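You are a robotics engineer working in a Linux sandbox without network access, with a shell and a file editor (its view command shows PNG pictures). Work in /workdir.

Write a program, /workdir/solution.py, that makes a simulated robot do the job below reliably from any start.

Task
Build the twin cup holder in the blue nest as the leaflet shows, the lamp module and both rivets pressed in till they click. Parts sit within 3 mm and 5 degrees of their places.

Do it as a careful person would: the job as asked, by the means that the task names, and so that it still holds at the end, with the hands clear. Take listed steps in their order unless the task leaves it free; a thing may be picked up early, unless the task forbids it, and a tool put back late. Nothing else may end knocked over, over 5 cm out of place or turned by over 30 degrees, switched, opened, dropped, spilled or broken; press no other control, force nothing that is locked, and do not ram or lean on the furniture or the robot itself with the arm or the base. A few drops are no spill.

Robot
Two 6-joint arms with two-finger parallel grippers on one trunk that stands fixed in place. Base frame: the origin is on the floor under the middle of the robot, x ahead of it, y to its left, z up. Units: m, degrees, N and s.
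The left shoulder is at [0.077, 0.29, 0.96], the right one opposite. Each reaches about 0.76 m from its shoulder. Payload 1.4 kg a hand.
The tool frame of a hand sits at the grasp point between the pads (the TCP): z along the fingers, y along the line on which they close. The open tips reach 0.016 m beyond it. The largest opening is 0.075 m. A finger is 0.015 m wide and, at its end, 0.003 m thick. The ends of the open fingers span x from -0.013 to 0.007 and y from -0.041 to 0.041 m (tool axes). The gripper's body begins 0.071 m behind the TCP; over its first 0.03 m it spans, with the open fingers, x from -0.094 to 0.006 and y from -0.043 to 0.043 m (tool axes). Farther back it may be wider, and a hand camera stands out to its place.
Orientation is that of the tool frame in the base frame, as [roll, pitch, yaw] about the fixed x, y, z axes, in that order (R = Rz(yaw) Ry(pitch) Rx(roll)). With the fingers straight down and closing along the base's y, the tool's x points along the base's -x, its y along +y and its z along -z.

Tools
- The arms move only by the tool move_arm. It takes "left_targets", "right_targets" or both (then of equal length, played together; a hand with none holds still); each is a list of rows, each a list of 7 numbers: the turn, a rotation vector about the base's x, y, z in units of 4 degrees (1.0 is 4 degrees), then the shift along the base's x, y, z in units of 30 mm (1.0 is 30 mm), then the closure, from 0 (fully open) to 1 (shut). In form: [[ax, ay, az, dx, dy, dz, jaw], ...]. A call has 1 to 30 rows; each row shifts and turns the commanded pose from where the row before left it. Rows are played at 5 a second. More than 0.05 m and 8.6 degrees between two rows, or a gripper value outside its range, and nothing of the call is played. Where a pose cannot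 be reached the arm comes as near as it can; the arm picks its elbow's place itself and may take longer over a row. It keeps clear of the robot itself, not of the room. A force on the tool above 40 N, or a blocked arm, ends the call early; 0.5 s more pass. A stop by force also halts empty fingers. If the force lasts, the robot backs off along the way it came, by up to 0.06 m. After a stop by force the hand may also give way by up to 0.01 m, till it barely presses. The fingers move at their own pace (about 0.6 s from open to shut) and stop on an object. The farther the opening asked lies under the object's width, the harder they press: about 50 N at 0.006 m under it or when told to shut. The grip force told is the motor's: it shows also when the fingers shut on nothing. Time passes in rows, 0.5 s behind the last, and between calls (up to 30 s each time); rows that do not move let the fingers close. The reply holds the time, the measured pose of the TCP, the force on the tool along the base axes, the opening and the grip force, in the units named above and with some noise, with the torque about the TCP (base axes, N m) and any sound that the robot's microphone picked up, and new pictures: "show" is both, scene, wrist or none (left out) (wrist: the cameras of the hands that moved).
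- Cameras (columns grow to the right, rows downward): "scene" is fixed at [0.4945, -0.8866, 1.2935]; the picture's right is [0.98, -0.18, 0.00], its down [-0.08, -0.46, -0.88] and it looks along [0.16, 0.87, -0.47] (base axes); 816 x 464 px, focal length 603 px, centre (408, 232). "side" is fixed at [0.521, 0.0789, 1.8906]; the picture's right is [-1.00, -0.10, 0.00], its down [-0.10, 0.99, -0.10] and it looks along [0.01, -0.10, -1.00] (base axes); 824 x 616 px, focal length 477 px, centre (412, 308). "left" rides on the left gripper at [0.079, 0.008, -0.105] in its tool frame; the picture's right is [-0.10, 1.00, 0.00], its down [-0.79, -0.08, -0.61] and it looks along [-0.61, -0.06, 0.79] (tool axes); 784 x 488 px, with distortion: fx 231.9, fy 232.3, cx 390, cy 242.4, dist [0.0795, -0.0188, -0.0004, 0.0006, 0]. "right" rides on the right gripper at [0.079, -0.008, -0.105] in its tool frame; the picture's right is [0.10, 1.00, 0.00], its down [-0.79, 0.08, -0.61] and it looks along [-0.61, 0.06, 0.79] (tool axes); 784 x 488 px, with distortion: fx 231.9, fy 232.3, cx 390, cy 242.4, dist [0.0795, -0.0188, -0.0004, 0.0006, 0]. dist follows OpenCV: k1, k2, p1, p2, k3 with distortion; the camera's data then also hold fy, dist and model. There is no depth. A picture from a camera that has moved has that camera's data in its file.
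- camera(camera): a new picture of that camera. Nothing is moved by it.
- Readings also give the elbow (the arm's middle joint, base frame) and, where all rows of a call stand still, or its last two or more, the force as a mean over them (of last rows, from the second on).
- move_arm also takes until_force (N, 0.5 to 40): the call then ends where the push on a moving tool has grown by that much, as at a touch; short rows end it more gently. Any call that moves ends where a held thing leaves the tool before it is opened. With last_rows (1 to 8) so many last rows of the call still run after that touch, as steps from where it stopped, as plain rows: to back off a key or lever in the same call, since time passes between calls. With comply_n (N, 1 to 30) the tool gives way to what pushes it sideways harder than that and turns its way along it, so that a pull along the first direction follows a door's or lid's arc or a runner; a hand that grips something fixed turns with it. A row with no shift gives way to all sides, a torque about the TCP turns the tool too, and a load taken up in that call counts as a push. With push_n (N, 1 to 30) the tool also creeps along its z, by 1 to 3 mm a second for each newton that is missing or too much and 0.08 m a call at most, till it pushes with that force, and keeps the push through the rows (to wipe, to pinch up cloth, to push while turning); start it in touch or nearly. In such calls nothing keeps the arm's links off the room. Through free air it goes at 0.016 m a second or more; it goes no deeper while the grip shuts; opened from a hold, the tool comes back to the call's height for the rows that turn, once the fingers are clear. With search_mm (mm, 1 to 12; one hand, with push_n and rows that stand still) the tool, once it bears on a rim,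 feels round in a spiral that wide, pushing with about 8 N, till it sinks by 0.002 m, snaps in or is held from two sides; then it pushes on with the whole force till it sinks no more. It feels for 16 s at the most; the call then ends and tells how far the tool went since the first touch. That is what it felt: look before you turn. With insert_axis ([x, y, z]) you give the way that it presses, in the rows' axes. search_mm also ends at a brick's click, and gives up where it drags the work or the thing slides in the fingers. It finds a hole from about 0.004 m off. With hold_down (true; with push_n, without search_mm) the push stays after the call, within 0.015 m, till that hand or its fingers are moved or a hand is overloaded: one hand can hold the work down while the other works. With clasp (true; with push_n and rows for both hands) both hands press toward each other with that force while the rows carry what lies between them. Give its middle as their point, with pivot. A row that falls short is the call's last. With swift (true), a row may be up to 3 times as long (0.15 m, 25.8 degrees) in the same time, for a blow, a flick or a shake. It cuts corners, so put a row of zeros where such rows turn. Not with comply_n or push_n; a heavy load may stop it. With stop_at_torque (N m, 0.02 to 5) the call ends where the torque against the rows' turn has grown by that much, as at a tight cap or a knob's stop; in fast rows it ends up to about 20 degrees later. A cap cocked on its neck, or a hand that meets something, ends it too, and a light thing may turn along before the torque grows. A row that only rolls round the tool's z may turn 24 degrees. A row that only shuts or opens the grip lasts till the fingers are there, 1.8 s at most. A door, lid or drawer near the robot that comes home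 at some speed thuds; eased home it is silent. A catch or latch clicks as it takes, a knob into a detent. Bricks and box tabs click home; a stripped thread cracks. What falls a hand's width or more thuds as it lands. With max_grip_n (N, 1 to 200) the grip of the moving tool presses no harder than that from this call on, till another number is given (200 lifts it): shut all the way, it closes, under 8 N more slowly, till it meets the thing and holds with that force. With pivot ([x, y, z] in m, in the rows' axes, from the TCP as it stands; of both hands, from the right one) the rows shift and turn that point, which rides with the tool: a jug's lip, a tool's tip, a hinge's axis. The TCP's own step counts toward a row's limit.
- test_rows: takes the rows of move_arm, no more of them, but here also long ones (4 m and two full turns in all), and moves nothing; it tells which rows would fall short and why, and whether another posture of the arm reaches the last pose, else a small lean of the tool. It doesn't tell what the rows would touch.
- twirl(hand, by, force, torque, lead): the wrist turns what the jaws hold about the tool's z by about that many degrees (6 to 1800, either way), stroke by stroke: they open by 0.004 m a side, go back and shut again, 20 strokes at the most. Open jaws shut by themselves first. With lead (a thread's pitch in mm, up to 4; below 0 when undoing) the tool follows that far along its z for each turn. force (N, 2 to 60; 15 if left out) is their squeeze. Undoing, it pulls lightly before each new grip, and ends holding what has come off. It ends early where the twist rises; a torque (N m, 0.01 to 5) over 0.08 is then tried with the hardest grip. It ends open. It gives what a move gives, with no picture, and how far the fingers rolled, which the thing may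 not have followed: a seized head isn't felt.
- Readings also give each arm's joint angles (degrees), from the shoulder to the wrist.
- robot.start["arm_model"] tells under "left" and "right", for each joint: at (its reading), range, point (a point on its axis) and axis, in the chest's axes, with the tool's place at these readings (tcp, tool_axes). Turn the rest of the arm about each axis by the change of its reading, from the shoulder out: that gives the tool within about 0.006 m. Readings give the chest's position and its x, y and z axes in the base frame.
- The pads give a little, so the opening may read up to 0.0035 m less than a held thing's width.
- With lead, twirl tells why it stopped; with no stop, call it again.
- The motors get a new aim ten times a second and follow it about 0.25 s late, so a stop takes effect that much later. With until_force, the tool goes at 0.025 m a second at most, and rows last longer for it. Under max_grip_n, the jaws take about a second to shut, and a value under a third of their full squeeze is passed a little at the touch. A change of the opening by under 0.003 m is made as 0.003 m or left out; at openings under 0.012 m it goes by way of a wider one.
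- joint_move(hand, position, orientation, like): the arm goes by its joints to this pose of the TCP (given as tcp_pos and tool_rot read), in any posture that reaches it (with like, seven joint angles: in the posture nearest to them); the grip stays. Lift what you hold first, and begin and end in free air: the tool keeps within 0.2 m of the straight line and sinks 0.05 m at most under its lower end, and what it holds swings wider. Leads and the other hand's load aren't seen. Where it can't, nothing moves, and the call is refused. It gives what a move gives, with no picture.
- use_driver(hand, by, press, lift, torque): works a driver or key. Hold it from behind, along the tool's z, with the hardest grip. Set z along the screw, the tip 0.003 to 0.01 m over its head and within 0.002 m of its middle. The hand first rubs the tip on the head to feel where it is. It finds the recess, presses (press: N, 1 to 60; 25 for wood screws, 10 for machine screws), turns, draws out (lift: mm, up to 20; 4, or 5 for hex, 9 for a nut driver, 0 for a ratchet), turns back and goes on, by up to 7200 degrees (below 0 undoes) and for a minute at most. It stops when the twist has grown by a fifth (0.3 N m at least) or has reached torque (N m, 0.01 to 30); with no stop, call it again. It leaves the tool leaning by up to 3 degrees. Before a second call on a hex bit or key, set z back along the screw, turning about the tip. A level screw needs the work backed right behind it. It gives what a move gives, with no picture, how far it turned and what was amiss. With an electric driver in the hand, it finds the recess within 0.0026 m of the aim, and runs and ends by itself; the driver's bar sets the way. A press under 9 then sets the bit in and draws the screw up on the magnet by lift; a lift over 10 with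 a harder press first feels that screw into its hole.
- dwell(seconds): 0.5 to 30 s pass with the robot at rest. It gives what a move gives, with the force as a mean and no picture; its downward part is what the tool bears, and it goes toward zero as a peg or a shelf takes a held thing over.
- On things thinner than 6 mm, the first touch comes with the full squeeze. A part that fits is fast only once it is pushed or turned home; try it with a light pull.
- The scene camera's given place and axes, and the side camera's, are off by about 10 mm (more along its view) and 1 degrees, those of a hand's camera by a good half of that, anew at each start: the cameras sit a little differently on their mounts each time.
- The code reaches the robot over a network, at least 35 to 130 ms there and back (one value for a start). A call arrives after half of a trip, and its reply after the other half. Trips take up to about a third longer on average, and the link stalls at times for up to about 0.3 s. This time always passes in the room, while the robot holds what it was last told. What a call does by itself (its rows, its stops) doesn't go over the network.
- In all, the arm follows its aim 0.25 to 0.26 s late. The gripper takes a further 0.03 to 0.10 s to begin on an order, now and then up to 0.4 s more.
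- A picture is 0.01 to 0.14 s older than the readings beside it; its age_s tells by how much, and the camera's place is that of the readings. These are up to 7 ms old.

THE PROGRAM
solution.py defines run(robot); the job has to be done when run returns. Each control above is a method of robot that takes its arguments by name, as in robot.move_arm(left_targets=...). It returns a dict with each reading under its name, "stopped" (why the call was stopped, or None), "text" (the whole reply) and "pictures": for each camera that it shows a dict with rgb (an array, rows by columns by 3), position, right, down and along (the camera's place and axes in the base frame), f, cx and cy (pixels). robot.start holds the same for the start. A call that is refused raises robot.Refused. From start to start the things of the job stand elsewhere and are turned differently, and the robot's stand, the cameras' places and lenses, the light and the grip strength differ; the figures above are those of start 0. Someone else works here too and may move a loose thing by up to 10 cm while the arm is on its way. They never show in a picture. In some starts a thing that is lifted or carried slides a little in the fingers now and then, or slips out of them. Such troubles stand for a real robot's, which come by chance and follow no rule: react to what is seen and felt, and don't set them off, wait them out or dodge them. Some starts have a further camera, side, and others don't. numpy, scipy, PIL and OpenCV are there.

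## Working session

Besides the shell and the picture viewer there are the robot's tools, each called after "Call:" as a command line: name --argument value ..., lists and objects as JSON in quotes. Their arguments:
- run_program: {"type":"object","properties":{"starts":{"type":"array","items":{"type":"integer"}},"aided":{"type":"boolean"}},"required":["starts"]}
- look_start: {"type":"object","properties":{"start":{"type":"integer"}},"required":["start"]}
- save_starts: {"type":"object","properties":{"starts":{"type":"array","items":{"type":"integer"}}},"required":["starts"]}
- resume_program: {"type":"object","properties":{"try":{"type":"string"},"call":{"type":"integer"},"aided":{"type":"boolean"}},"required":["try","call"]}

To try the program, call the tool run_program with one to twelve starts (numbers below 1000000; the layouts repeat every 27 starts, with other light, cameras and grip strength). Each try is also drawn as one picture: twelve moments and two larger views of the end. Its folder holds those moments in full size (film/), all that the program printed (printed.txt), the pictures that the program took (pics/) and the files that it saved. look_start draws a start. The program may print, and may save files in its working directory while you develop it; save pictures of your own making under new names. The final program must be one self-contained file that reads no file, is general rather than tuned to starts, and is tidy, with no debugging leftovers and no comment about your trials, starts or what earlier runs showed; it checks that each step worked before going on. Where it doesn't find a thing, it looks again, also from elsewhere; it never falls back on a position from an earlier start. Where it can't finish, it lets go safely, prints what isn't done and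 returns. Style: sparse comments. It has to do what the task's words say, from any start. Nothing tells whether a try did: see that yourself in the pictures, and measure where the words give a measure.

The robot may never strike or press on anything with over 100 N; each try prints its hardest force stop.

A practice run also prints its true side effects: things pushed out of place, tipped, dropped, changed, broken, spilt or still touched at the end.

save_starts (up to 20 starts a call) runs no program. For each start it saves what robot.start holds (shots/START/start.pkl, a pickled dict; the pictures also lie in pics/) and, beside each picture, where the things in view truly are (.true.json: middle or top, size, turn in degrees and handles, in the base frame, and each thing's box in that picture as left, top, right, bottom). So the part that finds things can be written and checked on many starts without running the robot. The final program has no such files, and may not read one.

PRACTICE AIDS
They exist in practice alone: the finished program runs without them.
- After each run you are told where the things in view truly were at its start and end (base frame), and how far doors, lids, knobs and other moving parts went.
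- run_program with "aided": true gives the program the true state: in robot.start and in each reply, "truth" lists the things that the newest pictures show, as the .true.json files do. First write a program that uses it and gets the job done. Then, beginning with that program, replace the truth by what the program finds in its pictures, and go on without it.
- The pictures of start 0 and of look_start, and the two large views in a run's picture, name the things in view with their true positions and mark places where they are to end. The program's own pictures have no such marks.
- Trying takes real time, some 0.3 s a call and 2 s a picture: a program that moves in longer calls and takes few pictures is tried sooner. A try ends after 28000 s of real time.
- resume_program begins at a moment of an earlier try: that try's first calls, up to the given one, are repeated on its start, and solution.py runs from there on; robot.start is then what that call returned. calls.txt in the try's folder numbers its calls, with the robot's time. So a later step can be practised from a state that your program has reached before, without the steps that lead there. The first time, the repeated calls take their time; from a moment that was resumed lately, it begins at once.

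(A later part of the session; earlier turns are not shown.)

View /workdir/v/scenes.png

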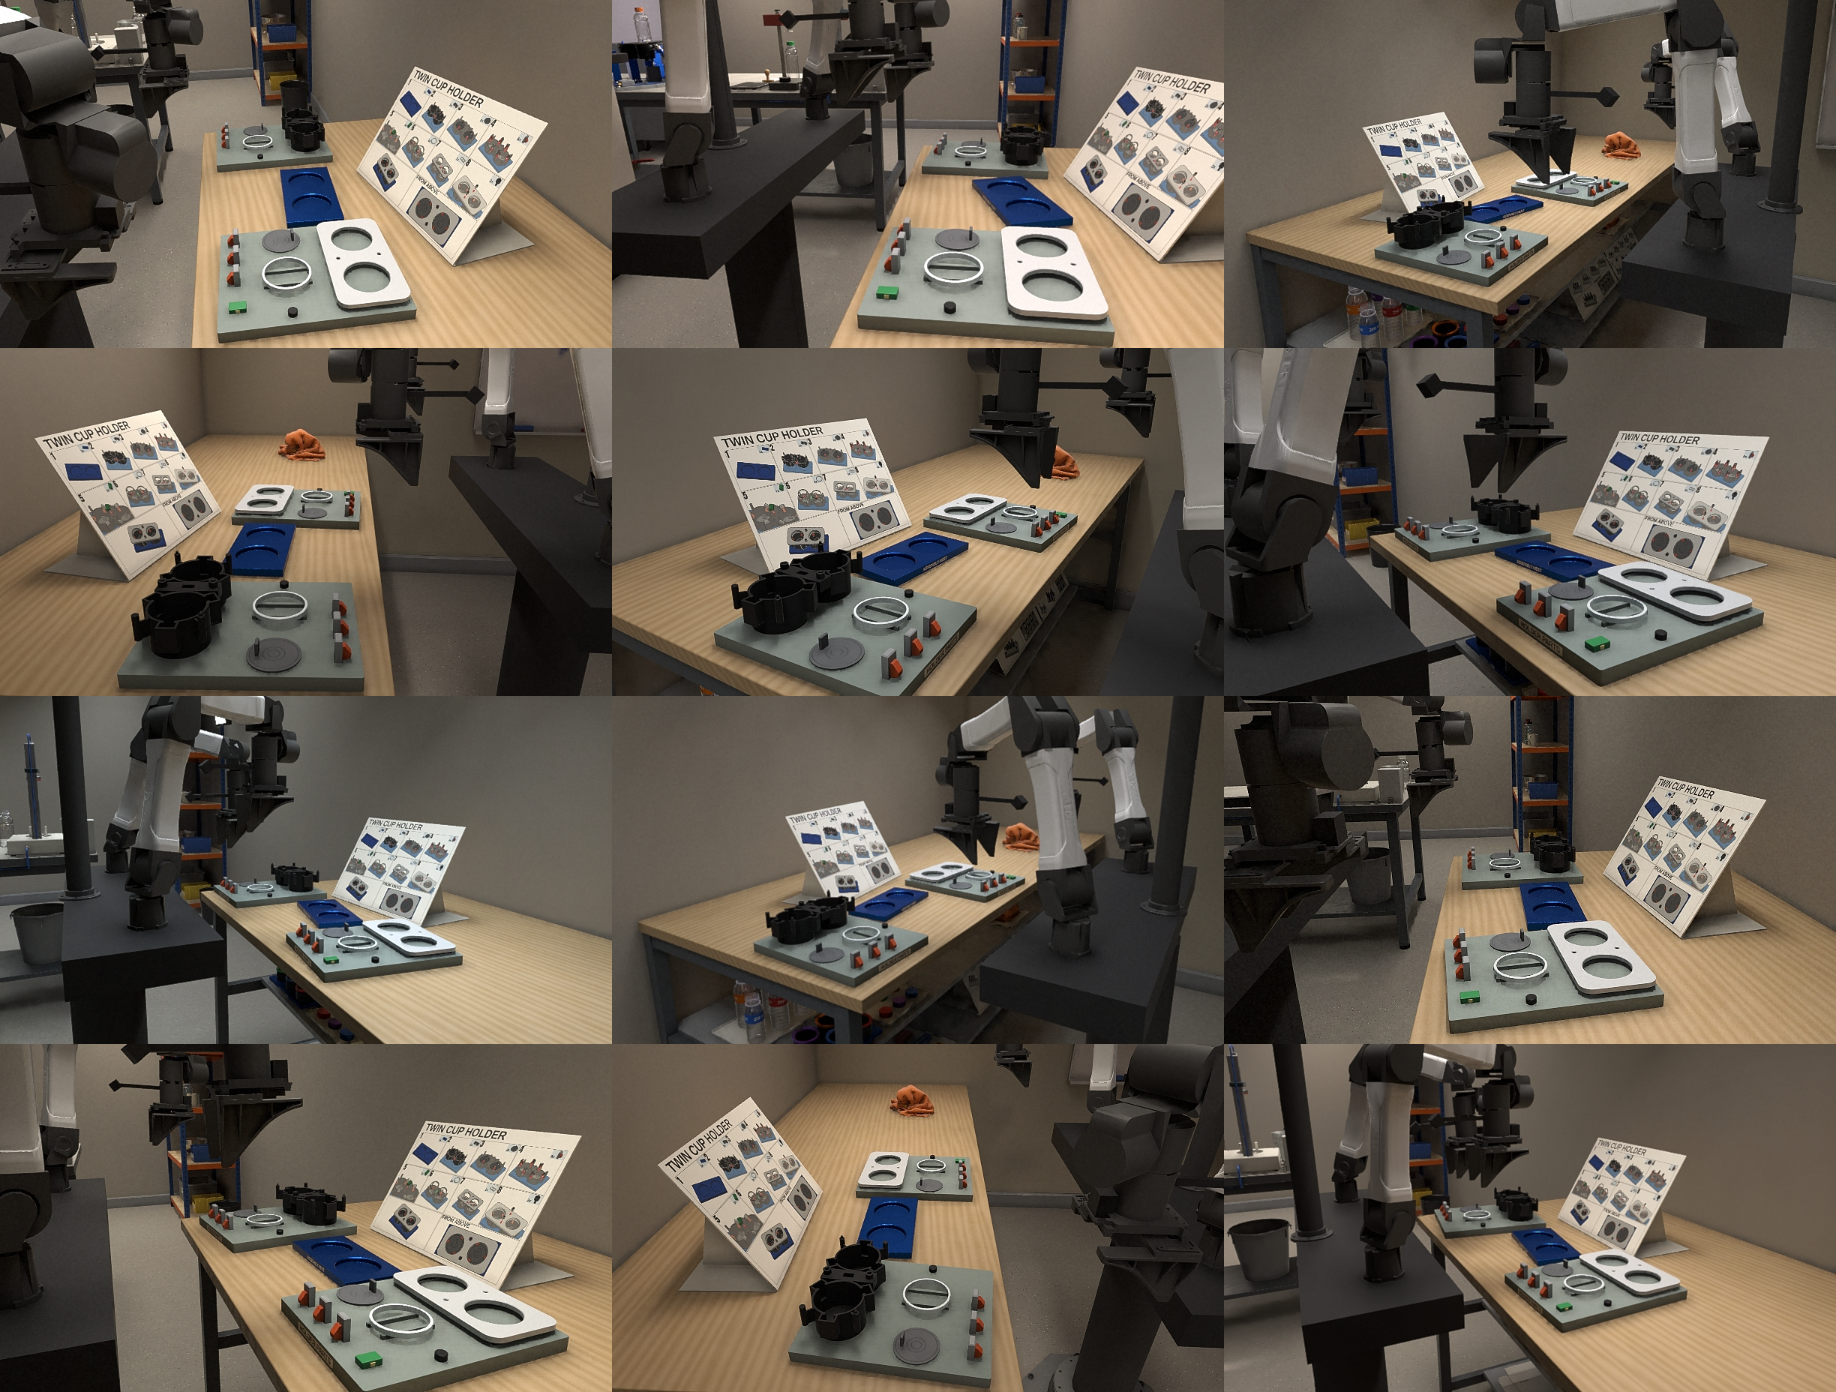

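```bash
cd /workdir; mkdir -p dev; cat > dev/base0.py <<'E'
import numpy as np, pickle, os, time
from scipy.spatial.transform import Rotation as Rot
def Rm(rpy): return Rot.from_euler('xyz', rpy, degrees=True).as_matrix()
def rv(v): return Rot.from_rotvec(np.radians(v)).as_matrix()
def down(yaw=0,pitch=0,roll=0):
    # pitch>0: fingers point away from the robot
    return rv([0,0,yaw])@rv([0,-pitch,0])@rv([roll,0,0])@np.diag([-1.,1,-1])
class B:
    def __init__(s,robot):
        s.r=robot; s.last=dict(robot.start); s.jaw={'left':0.,'right':0.}; s.log=[]
    def pose(s,h): return np.array(s.last[h+'_tcp_pos']),Rm(s.last[h+'_tool_rot'])
    def call(s,name,**k):
        o=getattr(s.r,name)(**k); s.last.update(o); return o
    def rel(s,h,dp=(0,0,0),dr=(0,0,0),n=None,jaw=None,hold=0,step=0.03,**k):
        dp=np.array(dp,float);dr=np.array(dr,float)
        if jaw is not None: s.jaw[h]=jaw
        if n is None: n=int(max(1,np.ceil(np.linalg.norm(dp)/step),np.ceil(np.linalg.norm(dr)/6)))
        rows=[list(dr/4/n)+list(dp/0.03/n)+[s.jaw[h]]]*n+[[0]*6+[s.jaw[h]]]*hold
        rows=[[float(x) for x in r] for r in rows]
        while rows:
            o=s.call('move_arm',**{h+'_targets':rows[:30]},**k); rows=rows[30:]
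        return o
    def go(s,h,p,R,**k):
        p0,R0=s.pose(h)
        return s.rel(h,np.array(p)-p0,np.degrees(Rot.from_matrix(R@R0.T).as_rotvec()),**k)
    def snap(s,c,tag=''):
        o=s.call('camera',camera=c)
        s.log.append(dict(tag=tag,cam=c,pic=o['pictures'][c],read={k:v for k,v in s.last.items() if k not in('pictures',)}))
        return o['pictures'][c]
    def save(s): pickle.dump(s.log,open('log.pkl','wb'))
E
cat > dev/ex1.py <<'E'
def run(robot):
    b=B(robot)
    print(os.getcwd(), robot.start.keys())
    h='right'
    b.go(h,[0.45,-0.3,1.0],down(0,0))
    for z,x in((1.0,0.80),(0.92,0.77),(0.85,0.73)):
      ys=(-0.22,-0.12,-0.02,0.06)
      if z==0.92: ys=ys[::-1]
      for y in ys:
        o=b.go(h,[x-0.02,y,z+0.03],down(0,40),hold=2)
        print(o['text'])
        b.snap(h,f'leaf {x} {y} {z}')
    b.snap('scene'); b.snap('side')
    b.save()
E
cat dev/base0.py dev/ex1.py > solution.py
```

```text
(no output)
```

Call:
run_program --starts '[0]' --aided true

```text
start 0: the program ran to its end; ended at 14 s after 27 calls; force stops 5, the hardest at 40 N; side effects: none; picture: runs/003_start0/film.png
truly, at the start (base frame, m): assembly nest middle [0.648, 0.032, 0.749], turned -94.0 degrees; holder housing middle [0.686, 0.341, 0.798], turned -91.0 degrees; trim plate middle [0.688, -0.251, 0.773], turned -92.0 degrees; well mat middle [0.553, 0.429, 0.774], turned -91.0 degrees; light ring middle [0.552, 0.318, 0.773], turned -91.0 degrees; centring finger middle [0.461, 0.433, 0.774], turned -91.0 degrees; centring finger middle [0.46, 0.378, 0.774], turned -91.0 degrees; centring finger middle [0.46, 0.323, 0.774], turned -91.0 degrees; well mat middle [0.557, -0.159, 0.774], turned -92.0 degrees; light ring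 middle [0.553, -0.27, 0.773], turned -92.0 degrees; centring finger middle [0.465, -0.153, 0.774], turned -92.0 degrees; centring finger middle [0.463, -0.208, 0.774], turned -92.0 degrees; centring finger middle [0.461, -0.263, 0.774], turned -92.0 degrees; push rivet middle [0.551, 0.232, 0.758], turned -91.0 degrees; push rivet middle [0.55, -0.356, 0.758], turned -92.0 degrees; lamp module middle [0.465, -0.328, 0.761], turned -92.0 degrees
truly, at the end (base frame, m): assembly nest middle [0.648, 0.032, 0.749], turned -94.0 degrees; holder housing middle [0.686, 0.341, 0.798], turned -91.0 degrees; trim plate middle [0.688, -0.251, 0.773], turned -92.0 degrees; well mat middle [0.553, 0.429, 0.774], turned -91.0 degrees; light ring middle [0.552, 0.318, 0.773], turned -91.0 degrees; centring finger middle [0.461, 0.433, 0.774], turned -91.0 degrees; centring finger middle [0.46, 0.378, 0.774], turned -91.0 degrees; centring finger middle [0.46, 0.323, 0.774], turned -91.0 degrees; well mat middle [0.557, -0.159, 0.774], turned -92.0 degrees; light ring middle [0.553, -0.27, 0.773], turned -92.0 degrees; centring finger middle [0.465, -0.153, 0.774], turned -92.0 degrees; centring finger middle [0.463, -0.208, 0.774], turned -92.0 degrees; centring finger middle [0.461, -0.263, 0.774], turned -92.0 degrees; push rivet middle [0.551, 0.232, 0.758], turned -91.0 degrees; push rivet middle [0.55, -0.356, 0.758], turned -92.0 degrees; lamp module middle [0.465, -0.328, 0.761], turned -92.0 degrees
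[0.0001, -0.0001, 0.9597]
chest axes: [[1.0, 0.0, 0.0], [0.0, 1.0, 0.0], [0.0, 0.0, 1.0]]
stops so far: 3, the hardest at 40 N
stopped in row 3 (right hand): the force on the tool passed its limit at 40 N (the readings are from after the stop); the commanded pose is now the measured one
time: 13.1
left_tcp_pos: [0.3052, 0.1409, 0.9603]
left_tool_rot: [179.9, 0.9, 179.7]
left_ft_force: [-0.8, -0.3, 0.0]
left_torque: [0.0, 0.01, -0.01]
left_finger_gap: 0.075
left_grip_force: 0.1
left_joint angles: [29.1, 12.1, 0.0, 95.5, 71.7, 90.5, 28.8]
left_elbow: [0.1258, 0.2631, 1.2178]
right_tcp_pos: [0.5908, -0.2156, 0.8754]
right_tool_rot: [-179.2, 17.9, -179.5]
right_ft_force: [9.6, 1.4, 0.1]
right_torque: [0.0, 0.07, 0.01]
right_finger_gap: 0.075
right_grip_force: 0.1
right_joint angles: [9.5, 64.4, 0.0, 29.4, 68.6, 93.6, 8.6]
right_elbow: [0.3149, -0.258, 1.0739]
right hand out of reach, approached as far as the arm can: row 2 (row 2: the arm can't take that pose from this posture; short by 0.029 m and 2.0 degrees)
right joints allow a turn about the tool's z of: [110.0, -130.0]
chest position: [0.0001, -0.0001, 0.9597]
chest axes: [[1.0, 0.0, 0.0], [0.0, 1.0, 0.0], [0.0, 0.0, 1.0]]
stops so far: 4, the hardest at 40 N
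stopped in row 2 (right hand): the force on the tool passed its limit at 40 N (the readings are from after the stop); the commanded pose is now the measured one
time: 14.2
left_tcp_pos: [0.3052, 0.141, 0.9603]
left_tool_rot: [179.9, 0.9, 179.7]
left_ft_force: [-1.2, 0.1, 0.5]
left_torque: [-0.01, 0.0, 0.0]
left_finger_gap: 0.075
left_grip_force: 0.0
left_joint angles: [29.1, 12.1, 0.0, 95.5, 71.7, 90.5, 28.8]
left_elbow: [0.1258, 0.2631, 1.2178]
right_tcp_pos: [0.5799, -0.1977, 0.8538]
right_tool_rot: [-178.2, 14.8, -179.2]
right_ft_force: [7.3, 1.5, -0.4]
right_torque: [-0.02, 0.13, -0.02]
right_finger_gap: 0.075
right_grip_force: 0.1
right_joint angles: [11.7, 66.9, 0.0, 29.1, 69.8, 94.5, 10.5]
right_elbow: [0.3169, -0.2469, 1.0639]
right hand out of reach, approached as far as the arm can: row 2 (row 2: the arm can't take that pose from this posture; short by 0.025 m and 2.0 degrees)
right joints allow a turn about the tool's z of: [110.0, -130.0]
chest position: [0.0001, -0.0001, 0.9597]
chest axes: [[1.0, 0.0, 0.0], [0.0, 1.0, 0.0], [0.0, 0.0, 1.0]]
stops so far: 5, the hardest at 40 N
stopped in row 3 (right hand): the force on the tool passed its limit at 40 N (the readings are from after the stop); the commanded pose is now the measured one
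```

```bash
cd /workdir; ls -R runs | head -60; cat runs/003_start0/calls.txt | cut -c1-200; grep -E "right_tcp|right_tool|right_ft|right_joint|stopped|reach|time" runs/003_start0/printed.txt
```

```text
runs:
003_start0

runs/003_start0:
calls.txt
film
film.png
log.pkl
pics
printed.txt
solution.py

runs/003_start0/film:
00_0s.png
01_0s.png
02_5s.png
03_5s.png
04_5s.png
05_11s.png
06_11s.png
07_14s.png
08_14s.png
09_14s.png
10_14s.png
11_14s.png

runs/003_start0/pics:
000_left.json
000_left.png
000_right.json
000_right.png
000_scene.json
000_scene.png
000_side.json
000_side.png
003_right.json
003_right.png
005_right.json
005_right.png
008_right.json
008_right.png
010_right.json
010_right.png
012_right.json
012_right.png
014_right.json
014_right.png
016_right.json
016_right.png
018_right.json
018_right.png
021_right.json
021_right.png
023_right.json
023_right.png
025_right.json
025_right.png
027_right.json
027_right.png
028_scene.json
1 2.2 s move_arm
2 3.4 s move_arm
3 3.4 s camera
4 4.2 s move_arm
5 4.3 s camera
6 5.1 s move_arm
7 5.1 s camera
8 5.9 s move_arm
9 6.0 s camera
10 7.0 s move_arm
11 7.0 s camera
12 7.8 s move_arm
13 7.9 s camera
14 8.9 s move_arm
15 8.9 s camera
16 9.8 s move_arm
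17 9.9 s camera
18 11.1 s move_arm
19 11.1 s camera
20 12.2 s move_arm
21 12.2 s camera
22 13.1 s move_arm
23 13.2 s camera
24 14.2 s move_arm
25 14.3 s camera
26 14.4 s camera
27 14.4 s camera
/workdir/runs/003_start0 dict_keys(['stopped', 'text', 'time', 'left_tcp_pos', 'left_tool_rot', 'left_ft_force', 'left_torque', 'left_finger_gap', 'left_grip_force', 'left_joint angles', 'left_elbow', 'right_tcp_pos', 'right_tool_rot', 'right_ft_force', 'right_torque', 'right_finger_gap', 'right_grip_force', 'right_joint angles', 'right_elbow', 'chest position', 'chest axes', 'truth', 'pictures', 'arm_model'])
time: 3.4
right_tcp_pos: [0.4927, -0.3109, 0.9968]
right_tool_rot: [-179.5, 11.9, -179.8]
right_ft_force: [-9.9, -0.4, -8.3]
right_joint angles: [-1.2, 38.8, 0.0, 47.6, 81.7, 90.2, -1.4]
right hand out of reach, approached as far as the arm can: row 3 (row 3: joint 4 at its end (1 is at the shoulder); short by 0.029 m and 2.0 degrees)
time: 4.2
right_tcp_pos: [0.5054, -0.3039, 0.9996]
right_tool_rot: [-179.7, 14.1, -179.7]
right_ft_force: [-13.1, -1.4, -8.3]
right_joint angles: [-0.4, 40.4, 0.0, 44.4, 81.2, 90.2, -0.7]
right hand out of reach, approached as far as the arm can: row 1 (row 1: joint 4 at its end (1 is at the shoulder); short by 0.019 m and 1.0 degrees)
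time: 5.1
right_tcp_pos: [0.5127, -0.2953, 1.0007]
right_tool_rot: [-179.8, 15.4, -179.6]
right_ft_force: [-9.8, -1.1, -6.4]
right_joint angles: [0.7, 41.3, 0.0, 42.6, 80.8, 90.2, 0.3]
right hand out of reach, approached as far as the arm can: row 1 (row 1: joint 4 at its end (1 is at the shoulder); short by 0.019 m and 1.0 degrees)
time: 5.9
right_tcp_pos: [0.5244, -0.279, 0.9998]
right_tool_rot: [179.5, 17.1, -179.9]
right_ft_force: [-8.9, -0.1, -6.7]
right_joint angles: [2.4, 43.1, 0.0, 39.8, 80.0, 90.2, 2.3]
right hand out of reach, approached as far as the arm can: row 1 (row 1: joint 4 at its end (1 is at the shoulder); short by 0.011 m and 0.0 degrees)
time: 7.0
right_tcp_pos: [0.5524, -0.2502, 0.9952]
right_tool_rot: [178.5, 21.3, -180.0]
right_ft_force: [-13.3, -2.2, -8.7]
right_joint angles: [5.5, 47.6, 0.0, 33.5, 77.5, 90.5, 5.1]
right hand out of reach, approached as far as the arm can: row 2 (row 2: joint 4 at its end (1 is at the shoulder); short by 0.029 m and 1.0 degrees)
time: 7.8
right_tcp_pos: [0.5738, -0.2344, 1.0027]
right_tool_rot: [177.7, 26.3, 179.5]
right_ft_force: [-15.0, -1.9, -8.7]
right_joint angles: [7.0, 50.1, 0.0, 28.3, 75.3, 91.1, 6.8]
right hand out of reach, approached as far as the arm can: row 1 (row 1: joint 4 at its end (1 is at the shoulder); short by 0.011 m and 0.0 degrees)
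time: 8.9
right_tcp_pos: [0.5819, -0.2294, 0.9978]
right_tool_rot: [177.7, 27.3, 179.2]
right_ft_force: [-14.1, -3.2, -9.4]
right_joint angles: [7.6, 51.6, 0.0, 27.0, 74.1, 91.5, 7.4]
right hand out of reach, approached as far as the arm can: row 1 (row 1: joint 4 at its end (1 is at the shoulder); short by 0.019 m and 1.0 degrees)
time: 9.8
right_tcp_pos: [0.596, -0.2285, 0.9703]
right_tool_rot: [177.9, 26.9, 179.4]
right_ft_force: [-2.1, -0.6, -3.3]
right_joint angles: [7.5, 55.0, 0.0, 27.1, 71.0, 91.5, 7.2]
right hand out of reach, approached as far as the arm can: row 1 (row 1: joint 4 at its end (1 is at the shoulder); short by 0.02 m and 1.0 degrees)
stopped in row 2 (right hand): the force on the tool passed its limit at 40 N (the readings are from after the stop); the commanded pose is now the measured one
time: 11.1
right_tcp_pos: [0.6094, -0.23, 0.931]
right_tool_rot: [178.9, 25.9, 179.5]
right_ft_force: [13.5, 2.5, 2.7]
right_joint angles: [7.4, 58.9, 0.0, 28.7, 66.5, 92.3, 7.1]
right hand out of reach, approached as far as the arm can: row 3 (row 3: the arm can't take that pose from this posture; short by 0.011 m and 1.0 degrees)
stopped in row 3 (right hand): the force on the tool passed its limit at 40 N (the readings are from after the stop); the commanded pose is now the measured one
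time: 12.2
right_tcp_pos: [0.6005, -0.2203, 0.8903]
right_tool_rot: [-179.8, 20.9, -179.9]
right_ft_force: [-10.7, -2.2, -6.6]
right_joint angles: [8.7, 63.0, 0.0, 29.2, 67.2, 93.2, 8.0]
right hand out of reach, approached as far as the arm can: row 2 (row 2: the arm can't take that pose from this posture; short by 0.026 m and 2.0 degrees)
stopped in row 3 (right hand): the force on the tool passed its limit at 40 N (the readings are from after the stop); the commanded pose is now the measured one
time: 13.1
right_tcp_pos: [0.5908, -0.2156, 0.8754]
right_tool_rot: [-179.2, 17.9, -179.5]
right_ft_force: [9.6, 1.4, 0.1]
right_joint angles: [9.5, 64.4, 0.0, 29.4, 68.6, 93.6, 8.6]
right hand out of reach, approached as far as the arm can: row 2 (row 2: the arm can't take that pose from this posture; short by 0.029 m and 2.0 degrees)
stopped in row 2 (right hand): the force on the tool passed its limit at 40 N (the readings are from after the stop); the commanded pose is now the measured one
time: 14.2
right_tcp_pos: [0.5799, -0.1977, 0.8538]
right_tool_rot: [-178.2, 14.8, -179.2]
right_ft_force: [7.3, 1.5, -0.4]
right_joint angles: [11.7, 66.9, 0.0, 29.1, 69.8, 94.5, 10.5]
right hand out of reach, approached as far as the arm can: row 2 (row 2: the arm can't take that pose from this posture; short by 0.025 m and 2.0 degrees)
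stopped in row 3 (right hand): the force on the tool passed its limit at 40 N (the readings are from after the stop); the commanded pose is now the measured one
```

View /workdir/runs/003_start0/film.png

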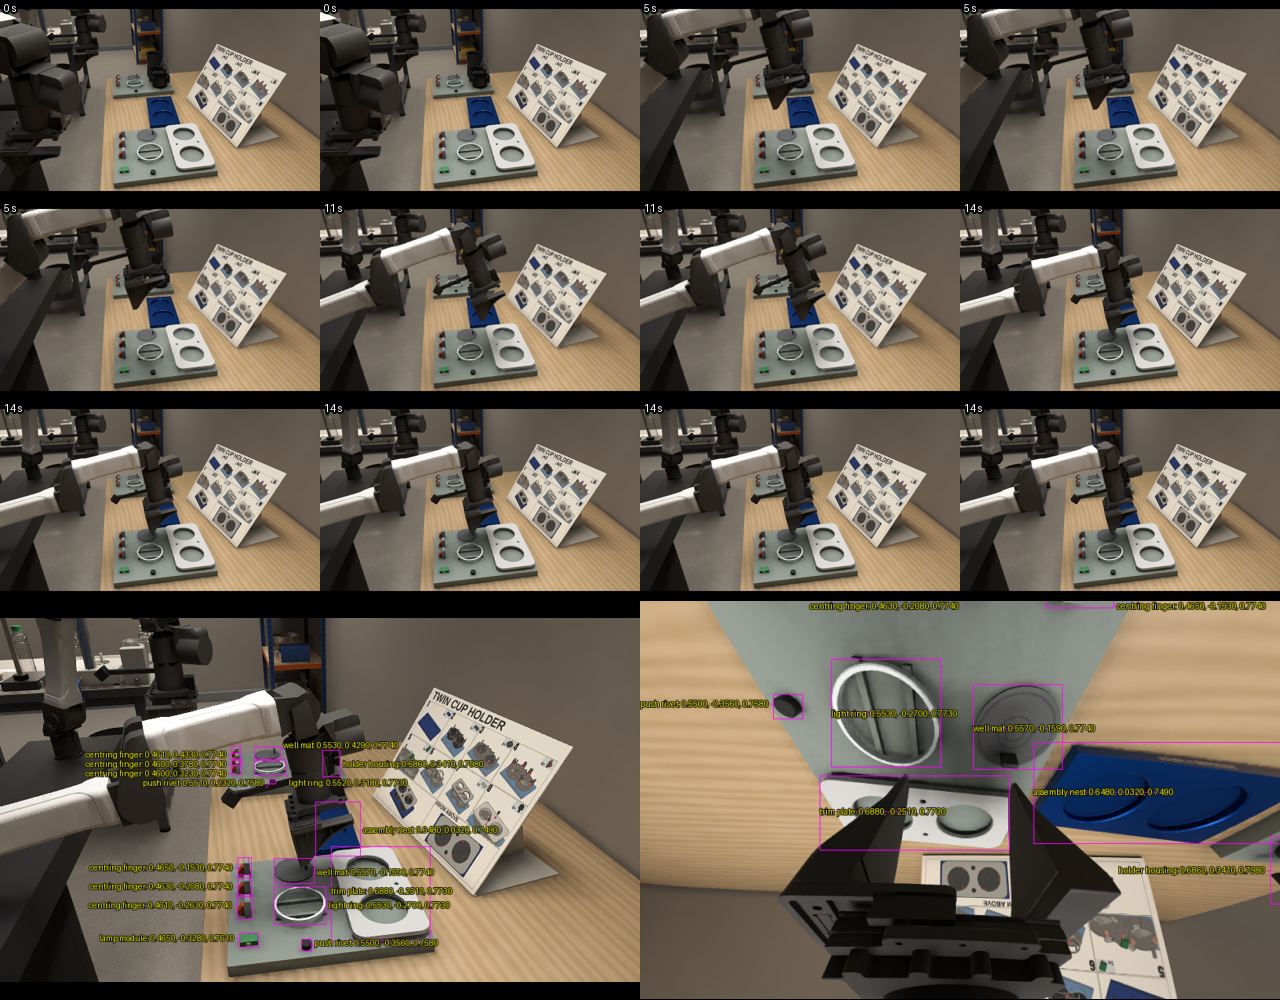

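```bash
cd /workdir; python3 -c "
import pickle, cv2, numpy as np
ims=[]
for s in range(12,30):
    d=pickle.load(open(f'shots/{s}/start.pkl','rb'))
    im=d['pictures']['scene']['rgb'][:,:,::-1]
    im=cv2.resize(im,(612,348)); cv2.putText(im,str(s),(5,25),0,0.8,(0,255,255),2)
    ims.append(im)
M=np.vstack([np.hstack(ims[i*3:i*3+3]) for i in range(6)])
cv2.imwrite('v/scenes.png',M)
"
cat > dev/kin.py <<'E'
import numpy as np
from scipy.spatial.transform import Rotation as Rot
class Arm:
    def __init__(s,model,chest=(0,0,0.96)):
        k=[0,1,3,4,5,6]
        s.q0=np.array(model['at'])[k]; s.rng=np.array(model['range'])[k]
        s.pt=np.array(model['point'])[k]+chest; s.ax=np.array(model['axis'])[k]
        s.ax/=np.linalg.norm(s.ax,axis=1)[:,None]
        s.p0=np.array(model['tcp'])+chest
        u,_,v=np.linalg.svd(np.array(model['tool_axes']).T); s.R0=u@v
    def fk(s,q,jac=False):
        R=np.eye(3);t=np.zeros(3);P=[];A=[]
        Rs=Rot.from_rotvec(s.ax*np.radians(q-s.q0)[:,None]).as_matrix()
        for i in range(6):
            P.append(R@s.pt[i]+t);A.append(R@s.ax[i])
            t=t+R@(s.pt[i]-Rs[i]@s.pt[i]);R=R@Rs[i]
        p=R@s.p0+t;Rt=R@s.R0
        if not jac: return p,Rt
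        P=np.array(P);A=np.array(A)
        return p,Rt,np.vstack([np.cross(A,p-P).T,A.T]),P
    def ik(s,p,R,q=None):
        if q is None: q=s.q0.copy()
        q=np.array(q,float)
        lo=s.rng[:,0].copy();hi=s.rng[:,1];lo[2]=16
        for it in range(60):
            pp,RR,J,_=s.fk(q,True)
            e=np.r_[p-pp,0.2*Rot.from_matrix(R@RR.T).as_rotvec()]
            if np.linalg.norm(e)<1e-5: break
            J=J*np.array([1,1,1,.2,.2,.2])[:,None]
            d=np.degrees(J.T@np.linalg.solve(J@J.T+1e-5*np.eye(6),e))
            d*=min(1,20/np.abs(d).max())
            q=np.clip(q+d,lo,hi)
        return q,np.linalg.norm(e)
E
python3 - <<'E'
import sys; sys.path.insert(0,'/workdir/dev')
from kin import *; from base0 import *
d=pickle.load(open('/workdir/shots/0/start.pkl','rb'))
A=Arm(d['arm_model']['right'])
print(A.fk(np.array([11.7, 66.9, 29.1, 69.8, 94.5, 10.5]))[0], Rot.from_matrix(A.fk(np.array([11.7, 66.9, 29.1, 69.8, 94.5, 10.5]))[1]).as_euler('xyz',True))
print(A.R0, Rm(d['right_tool_rot']))
for z in (0.78,0.83,0.88):
  for r in (0.4,0.5,0.55,0.6,0.64,0.68,0.72):
    s=f'z {z} r {r}: '
    for th in (0,10,20,30,40,50,60,70,80):
        q,e=A.ik(np.array([0.06+r,-0.3,z]),down(0,th))
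        s+= f'{th}:[{q[1]:.0f},{q[2]:.0f},{q[3]:.0f}] ' if e<1e-3 else f'{th}:- '
    print(s)
E
```

```text
[ 0.57978569 -0.19751133  0.85398084] [-178.21409565   14.77855915 -179.13214859]
[[-0.99971369 -0.00121914 -0.02389674]
 [-0.00108051  0.99998252 -0.00581345]
 [ 0.0239034  -0.00578597 -0.99969753]] [[-9.99701490e-01 -1.27926001e-04 -2.44318432e-02]
 [-1.22433530e-16  9.99986292e-01 -5.23596383e-03]
 [ 2.44321782e-02 -5.23440084e-03 -9.99687786e-01]]
z 0.78 r 0.4: 0:[49,82,50] 10:[40,97,33] 20:[33,110,17] 30:[28,122,-0] 40:[25,133,-18] 50:[26,142,-39] 60:[32,149,-61] 70:[42,153,-86] 80:- 
z 0.78 r 0.5: 0:- 10:[63,53,54] 20:[52,75,33] 30:[45,92,13] 40:[40,105,-6] 50:[39,116,-25] 60:[41,124,-45] 70:[46,129,-66] 80:[54,131,-85] 
z 0.78 r 0.55: 0:- 10:- 20:[66,48,46] 30:[55,72,23] 40:[49,88,2] 50:[46,101,-17] 60:[47,110,-37] 70:[51,116,-57] 80:[57,118,-75] 
z 0.78 r 0.6: 0:- 10:- 20:- 30:[70,42,37] 40:[60,68,13] 50:[55,83,-8] 60:[54,94,-28] 70:[56,101,-47] 80:[61,104,-65] 
z 0.78 r 0.64: 0:- 10:- 20:- 30:- 40:[72,42,25] 50:[64,66,1] 60:[61,79,-20] 70:[62,87,-39] 80:[66,91,-57] 
z 0.78 r 0.68: 0:- 10:- 20:- 30:- 40:- 50:[77,38,15] 60:[70,60,-10] 70:[69,71,-30] 80:[72,76,-48] 
z 0.78 r 0.72: 0:- 10:- 20:- 30:- 40:- 50:- 60:[88,24,9] 70:[80,49,-18] 80:[80,57,-37] 
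z 0.83 r 0.4: 0:[44,78,58] 10:[35,93,42] 20:[27,106,27] 30:[21,119,11] 40:[16,130,-6] 50:[15,141,-25] 60:[17,149,-46] 70:[25,156,-71] 80:- 
z 0.83 r 0.5: 0:- 10:[61,47,63] 20:[48,71,41] 30:[40,88,22] 40:[34,103,3] 50:[31,115,-16] 60:[31,124,-35] 70:[35,131,-56] 80:[42,135,-77] 
z 0.83 r 0.55: 0:- 10:- 20:[64,41,55] 30:[51,68,31] 40:[44,86,11] 50:[40,99,-9] 60:[39,110,-29] 70:[41,117,-48] 80:[46,122,-68] 
z 0.83 r 0.6: 0:- 10:- 20:- 30:[69,34,47] 40:[55,64,20] 50:[49,82,-1] 60:[47,94,-21] 70:[48,102,-40] 80:[52,107,-59] 
z 0.83 r 0.64: 0:- 10:- 20:- 30:- 40:[69,37,34] 50:[58,64,8] 60:[54,79,-14] 70:[54,89,-33] 80:[57,94,-52] 
z 0.83 r 0.68: 0:- 10:- 20:- 30:- 40:- 50:[73,35,22] 60:[64,60,-4] 70:[62,73,-25] 80:[64,80,-43] 
z 0.83 r 0.72: 0:- 10:- 20:- 30:- 40:- 50:- 60:[83,23,15] 70:[73,51,-14] 80:[72,61,-33] 
z 0.88 r 0.4: 0:[41,71,68] 10:[31,87,52] 20:[22,100,37] 30:[15,113,22] 40:[9,125,6] 50:[5,136,-12] 60:[5,146,-31] 70:[9,154,-53] 80:[19,160,-79] 
z 0.88 r 0.5: 0:- 10:[62,33,75] 20:[45,64,51] 30:[36,83,31] 40:[29,98,13] 50:[24,111,-5] 60:[23,122,-25] 70:[25,130,-45] 80:[30,136,-66] 
z 0.88 r 0.55: 0:- 10:- 20:[68,22,70] 30:[48,61,40] 40:[39,81,20] 50:[34,96,0] 60:[32,108,-19] 70:[32,117,-39] 80:[37,122,-59] 
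z 0.88 r 0.6: 0:- 10:- 20:- 30:- 40:[52,58,30] 50:[45,78,8] 60:[41,92,-13] 70:[41,102,-32] 80:[43,108,-52] 
z 0.88 r 0.64: 0:- 10:- 20:- 30:- 40:- 50:[55,59,16] 60:[49,76,-6] 70:[48,88,-26] 80:[50,95,-45] 
z 0.88 r 0.68: 0:- 10:- 20:- 30:- 40:- 50:[75,19,36] 60:[60,57,4] 70:[56,72,-18] 80:[57,81,-37] 
z 0.88 r 0.72: 0:- 10:- 20:- 30:- 40:- 50:- 60:- 70:[67,50,-7] 80:[66,62,-28] 
```

View /workdir/v/scenes.png

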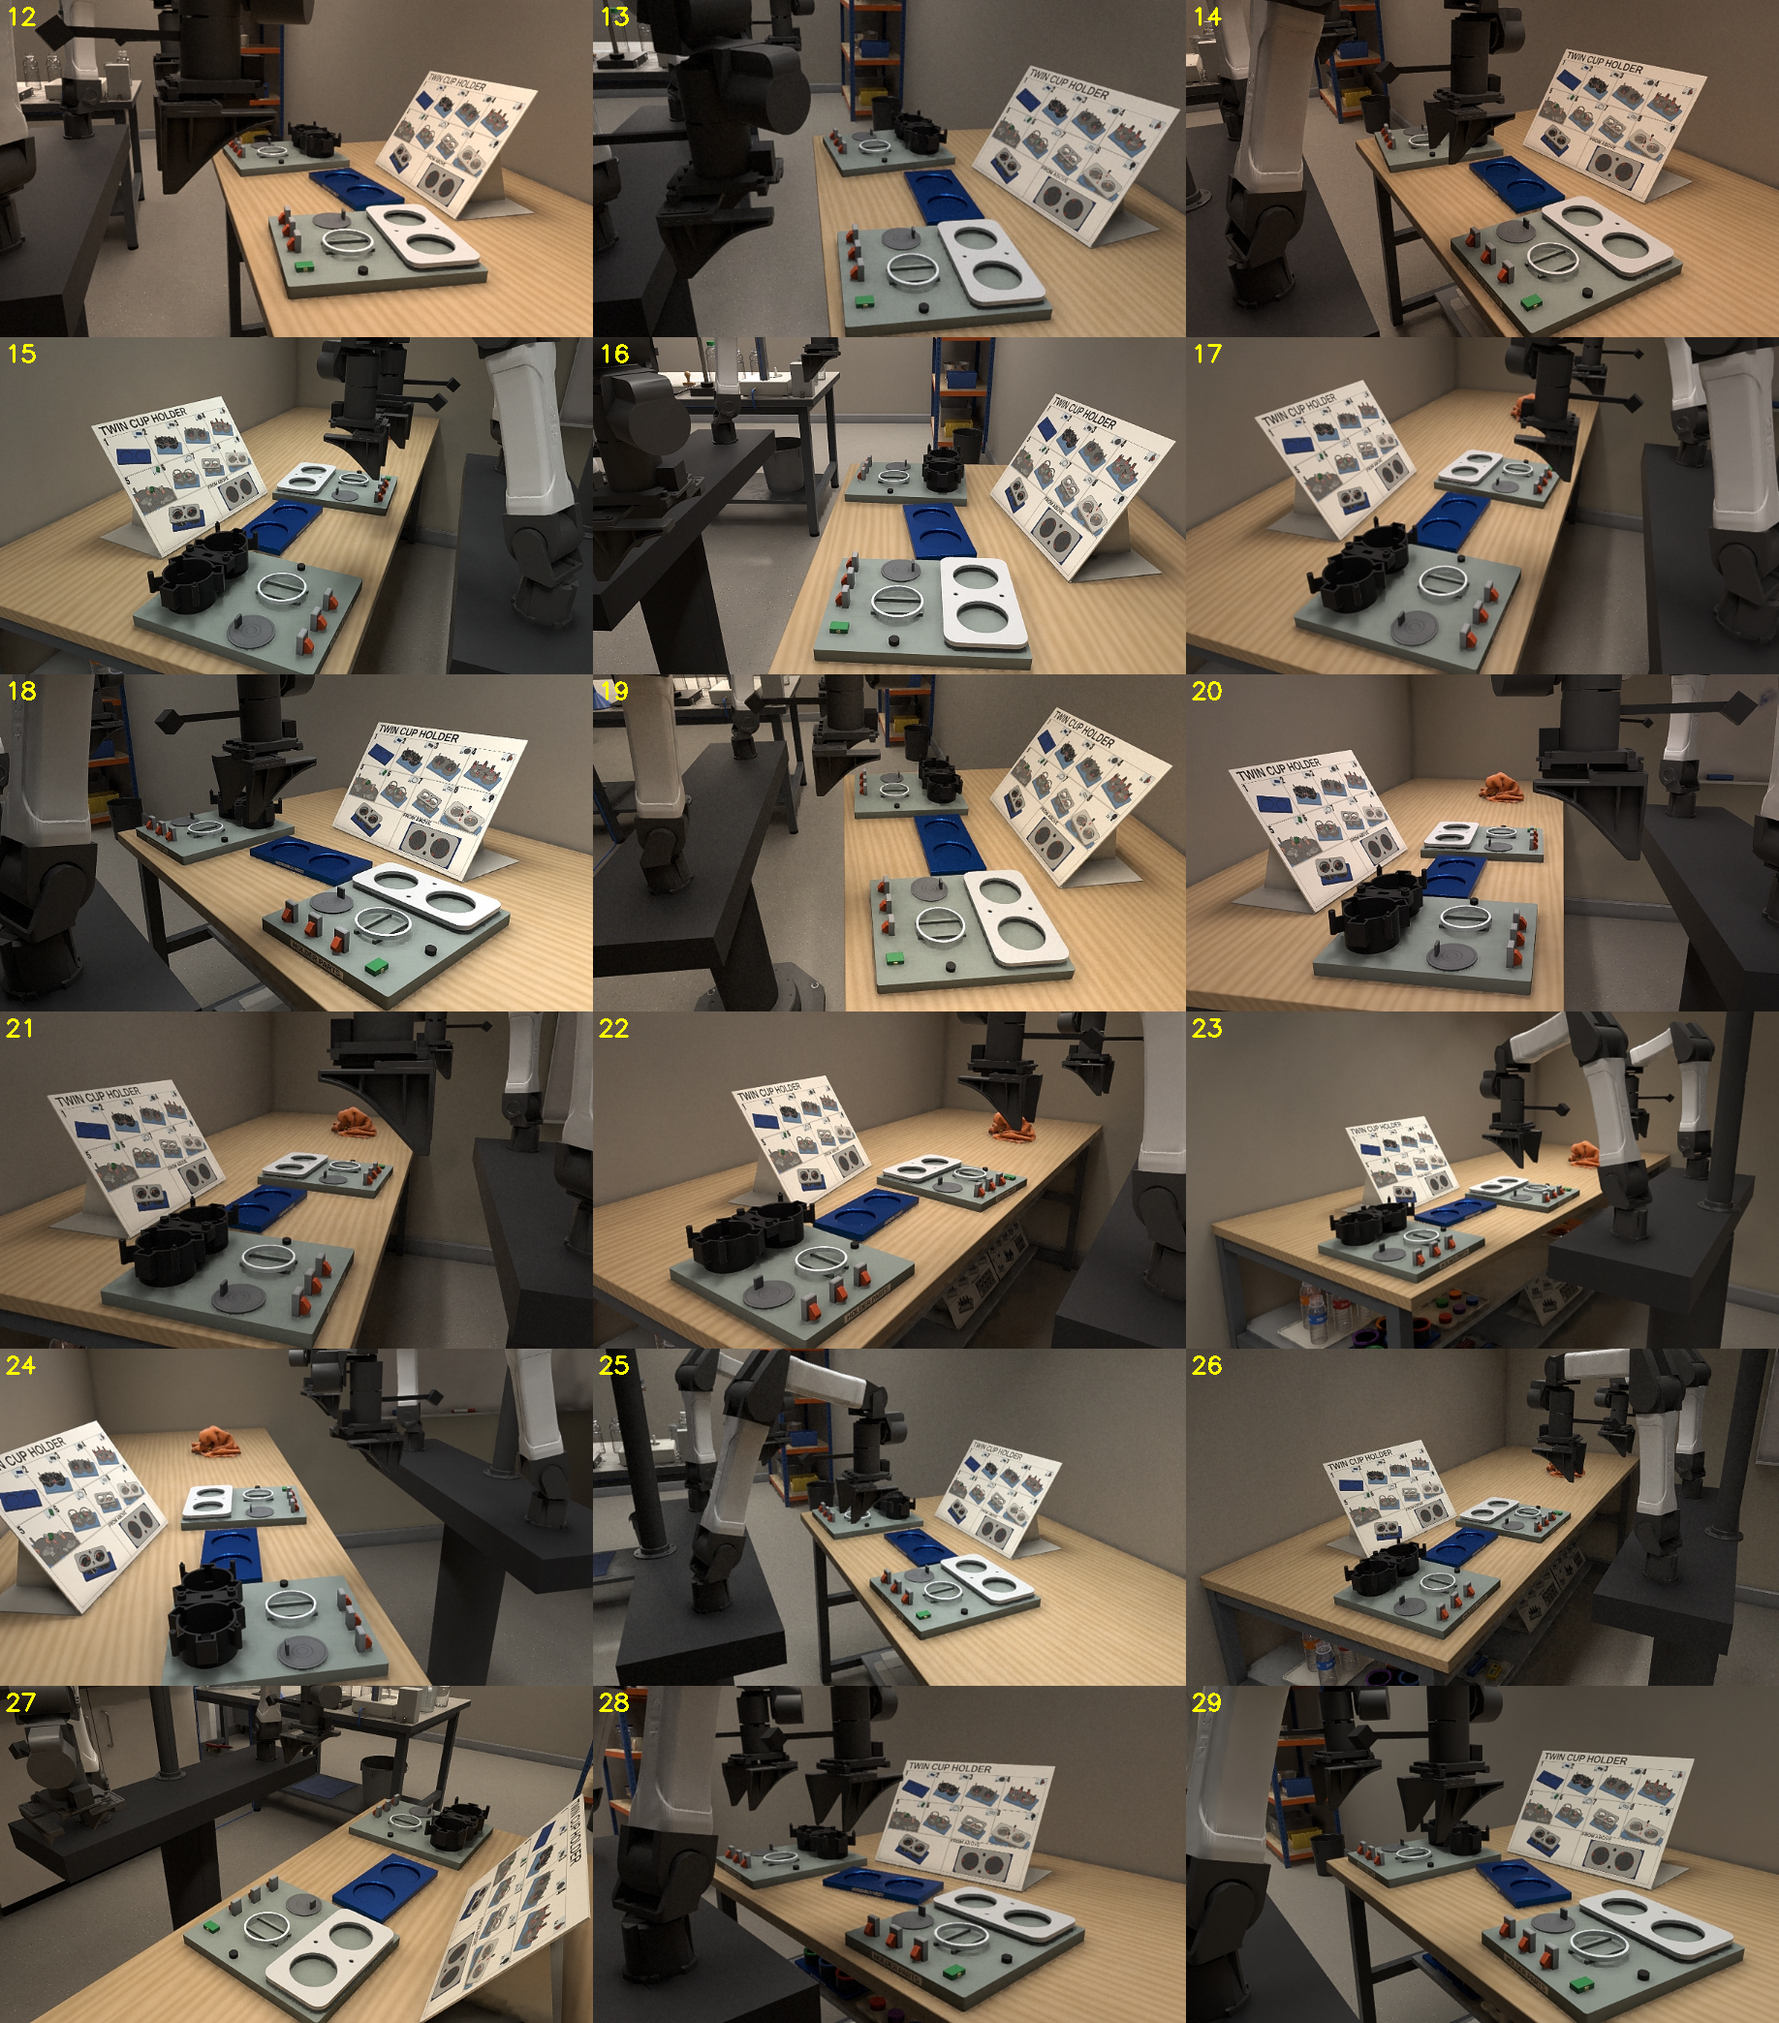

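```bash
cd /workdir; cat > dev/base1.py <<'E'
class B1(B):
    def __init__(s,robot):
        B.__init__(s,robot)
        s.arm={h:Arm(robot.start['arm_model'][h]) for h in('left','right')}
    def q(s,h): return np.array(s.last[h+'_joint angles'])[[0,1,3,4,5,6]]
    def jgo(s,h,p,R,hold=2,step=0.025,jaw=None,**k):
        A=s.arm[h];q0=s.q(h)
        if jaw is not None: s.jaw[h]=jaw
        q1,e=A.ik(np.array(p,float),R,q0)
        if e>1e-3: print('IK fail',p,e,q1.round()); return None
        ps=[A.fk(q0+(q1-q0)*t) for t in np.linspace(0,1,21)]
        L=max(np.linalg.norm(a[0]-b[0]) for a,b in zip(ps,ps[1:]))*20
        an=max(np.degrees(Rot.from_matrix(a[1]@b[1].T).magnitude()) for a,b in zip(ps,ps[1:]))*20
        n=int(max(2,np.ceil(L/step),np.ceil(an/5),np.ceil(np.abs(q1-q0).max()/5)))
        ps=[A.fk(q0+(q1-q0)*t) for t in np.linspace(0,1,n+1)]
        rows=[list(np.degrees(Rot.from_matrix(b[1]@a[1].T).as_rotvec())/4)+list((b[0]-a[0])/0.03)+[s.jaw[h]] for a,b in zip(ps,ps[1:])]
        rows+=[[0]*6+[s.jaw[h]]]*hold
        rows=[[float(x) for x in r] for r in rows]
        while rows:
            o=s.call('move_arm',**{h+'_targets':rows[:30]},**k); rows=rows[30:]
            if o['stopped']: print('STOP',o['stopped']); break
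        pm,Rmm=s.pose(h)
        print(h,'t',o['time'],'err',((pm-p)*1000).round(1),np.degrees(Rot.from_matrix(Rmm@R.T).as_rotvec()).round(1),'F',o[h+'_ft_force'],'q',s.q(h))
        return o
def az(h,p): return np.degrees(np.arctan2(p[1]-(0.3 if h=='left' else -0.3),p[0]-0.06))
E
cat > dev/ex2.py <<'E'
def run(robot):
    b=B1(robot)
    h='right'
    b.jgo(h,[0.45,-0.25,1.05],down(0,50))
    for z,x,th in((1.02,0.74,80),(0.94,0.72,75),(0.87,0.68,65)):
      ys=(-0.2,-0.12,-0.04,0.04)
      if z==0.94: ys=ys[::-1]
      for y in ys:
        p=[x-max(0,y+0.12)*0.4,y,z]
        if b.jgo(h,p,down(az(h,p),th)): b.snap(h,f'leaf {x} {y} {z}')
    b.snap('scene')
    b.jgo(h,[0.45,-0.35,1.05],down(0,50))
    h='left'
    b.jgo(h,[0.45,0.25,1.05],down(0,50))
    for z,x,th in((1.02,0.74,80),(0.94,0.72,75)):
      ys=(0.16,0.08,0.0)
      if z==0.94: ys=ys[::-1]
      for y in ys:
        p=[x-max(0,-y+0.12)*0.4,y,z]
        if b.jgo(h,p,down(az(h,p),th)): b.snap(h,f'leaf {x} {y} {z}')
    b.snap('scene'); b.snap('side')
    b.save()
E
cat dev/base0.py dev/kin.py dev/base1.py dev/ex2.py > solution.py
```

```text
(no output)
```

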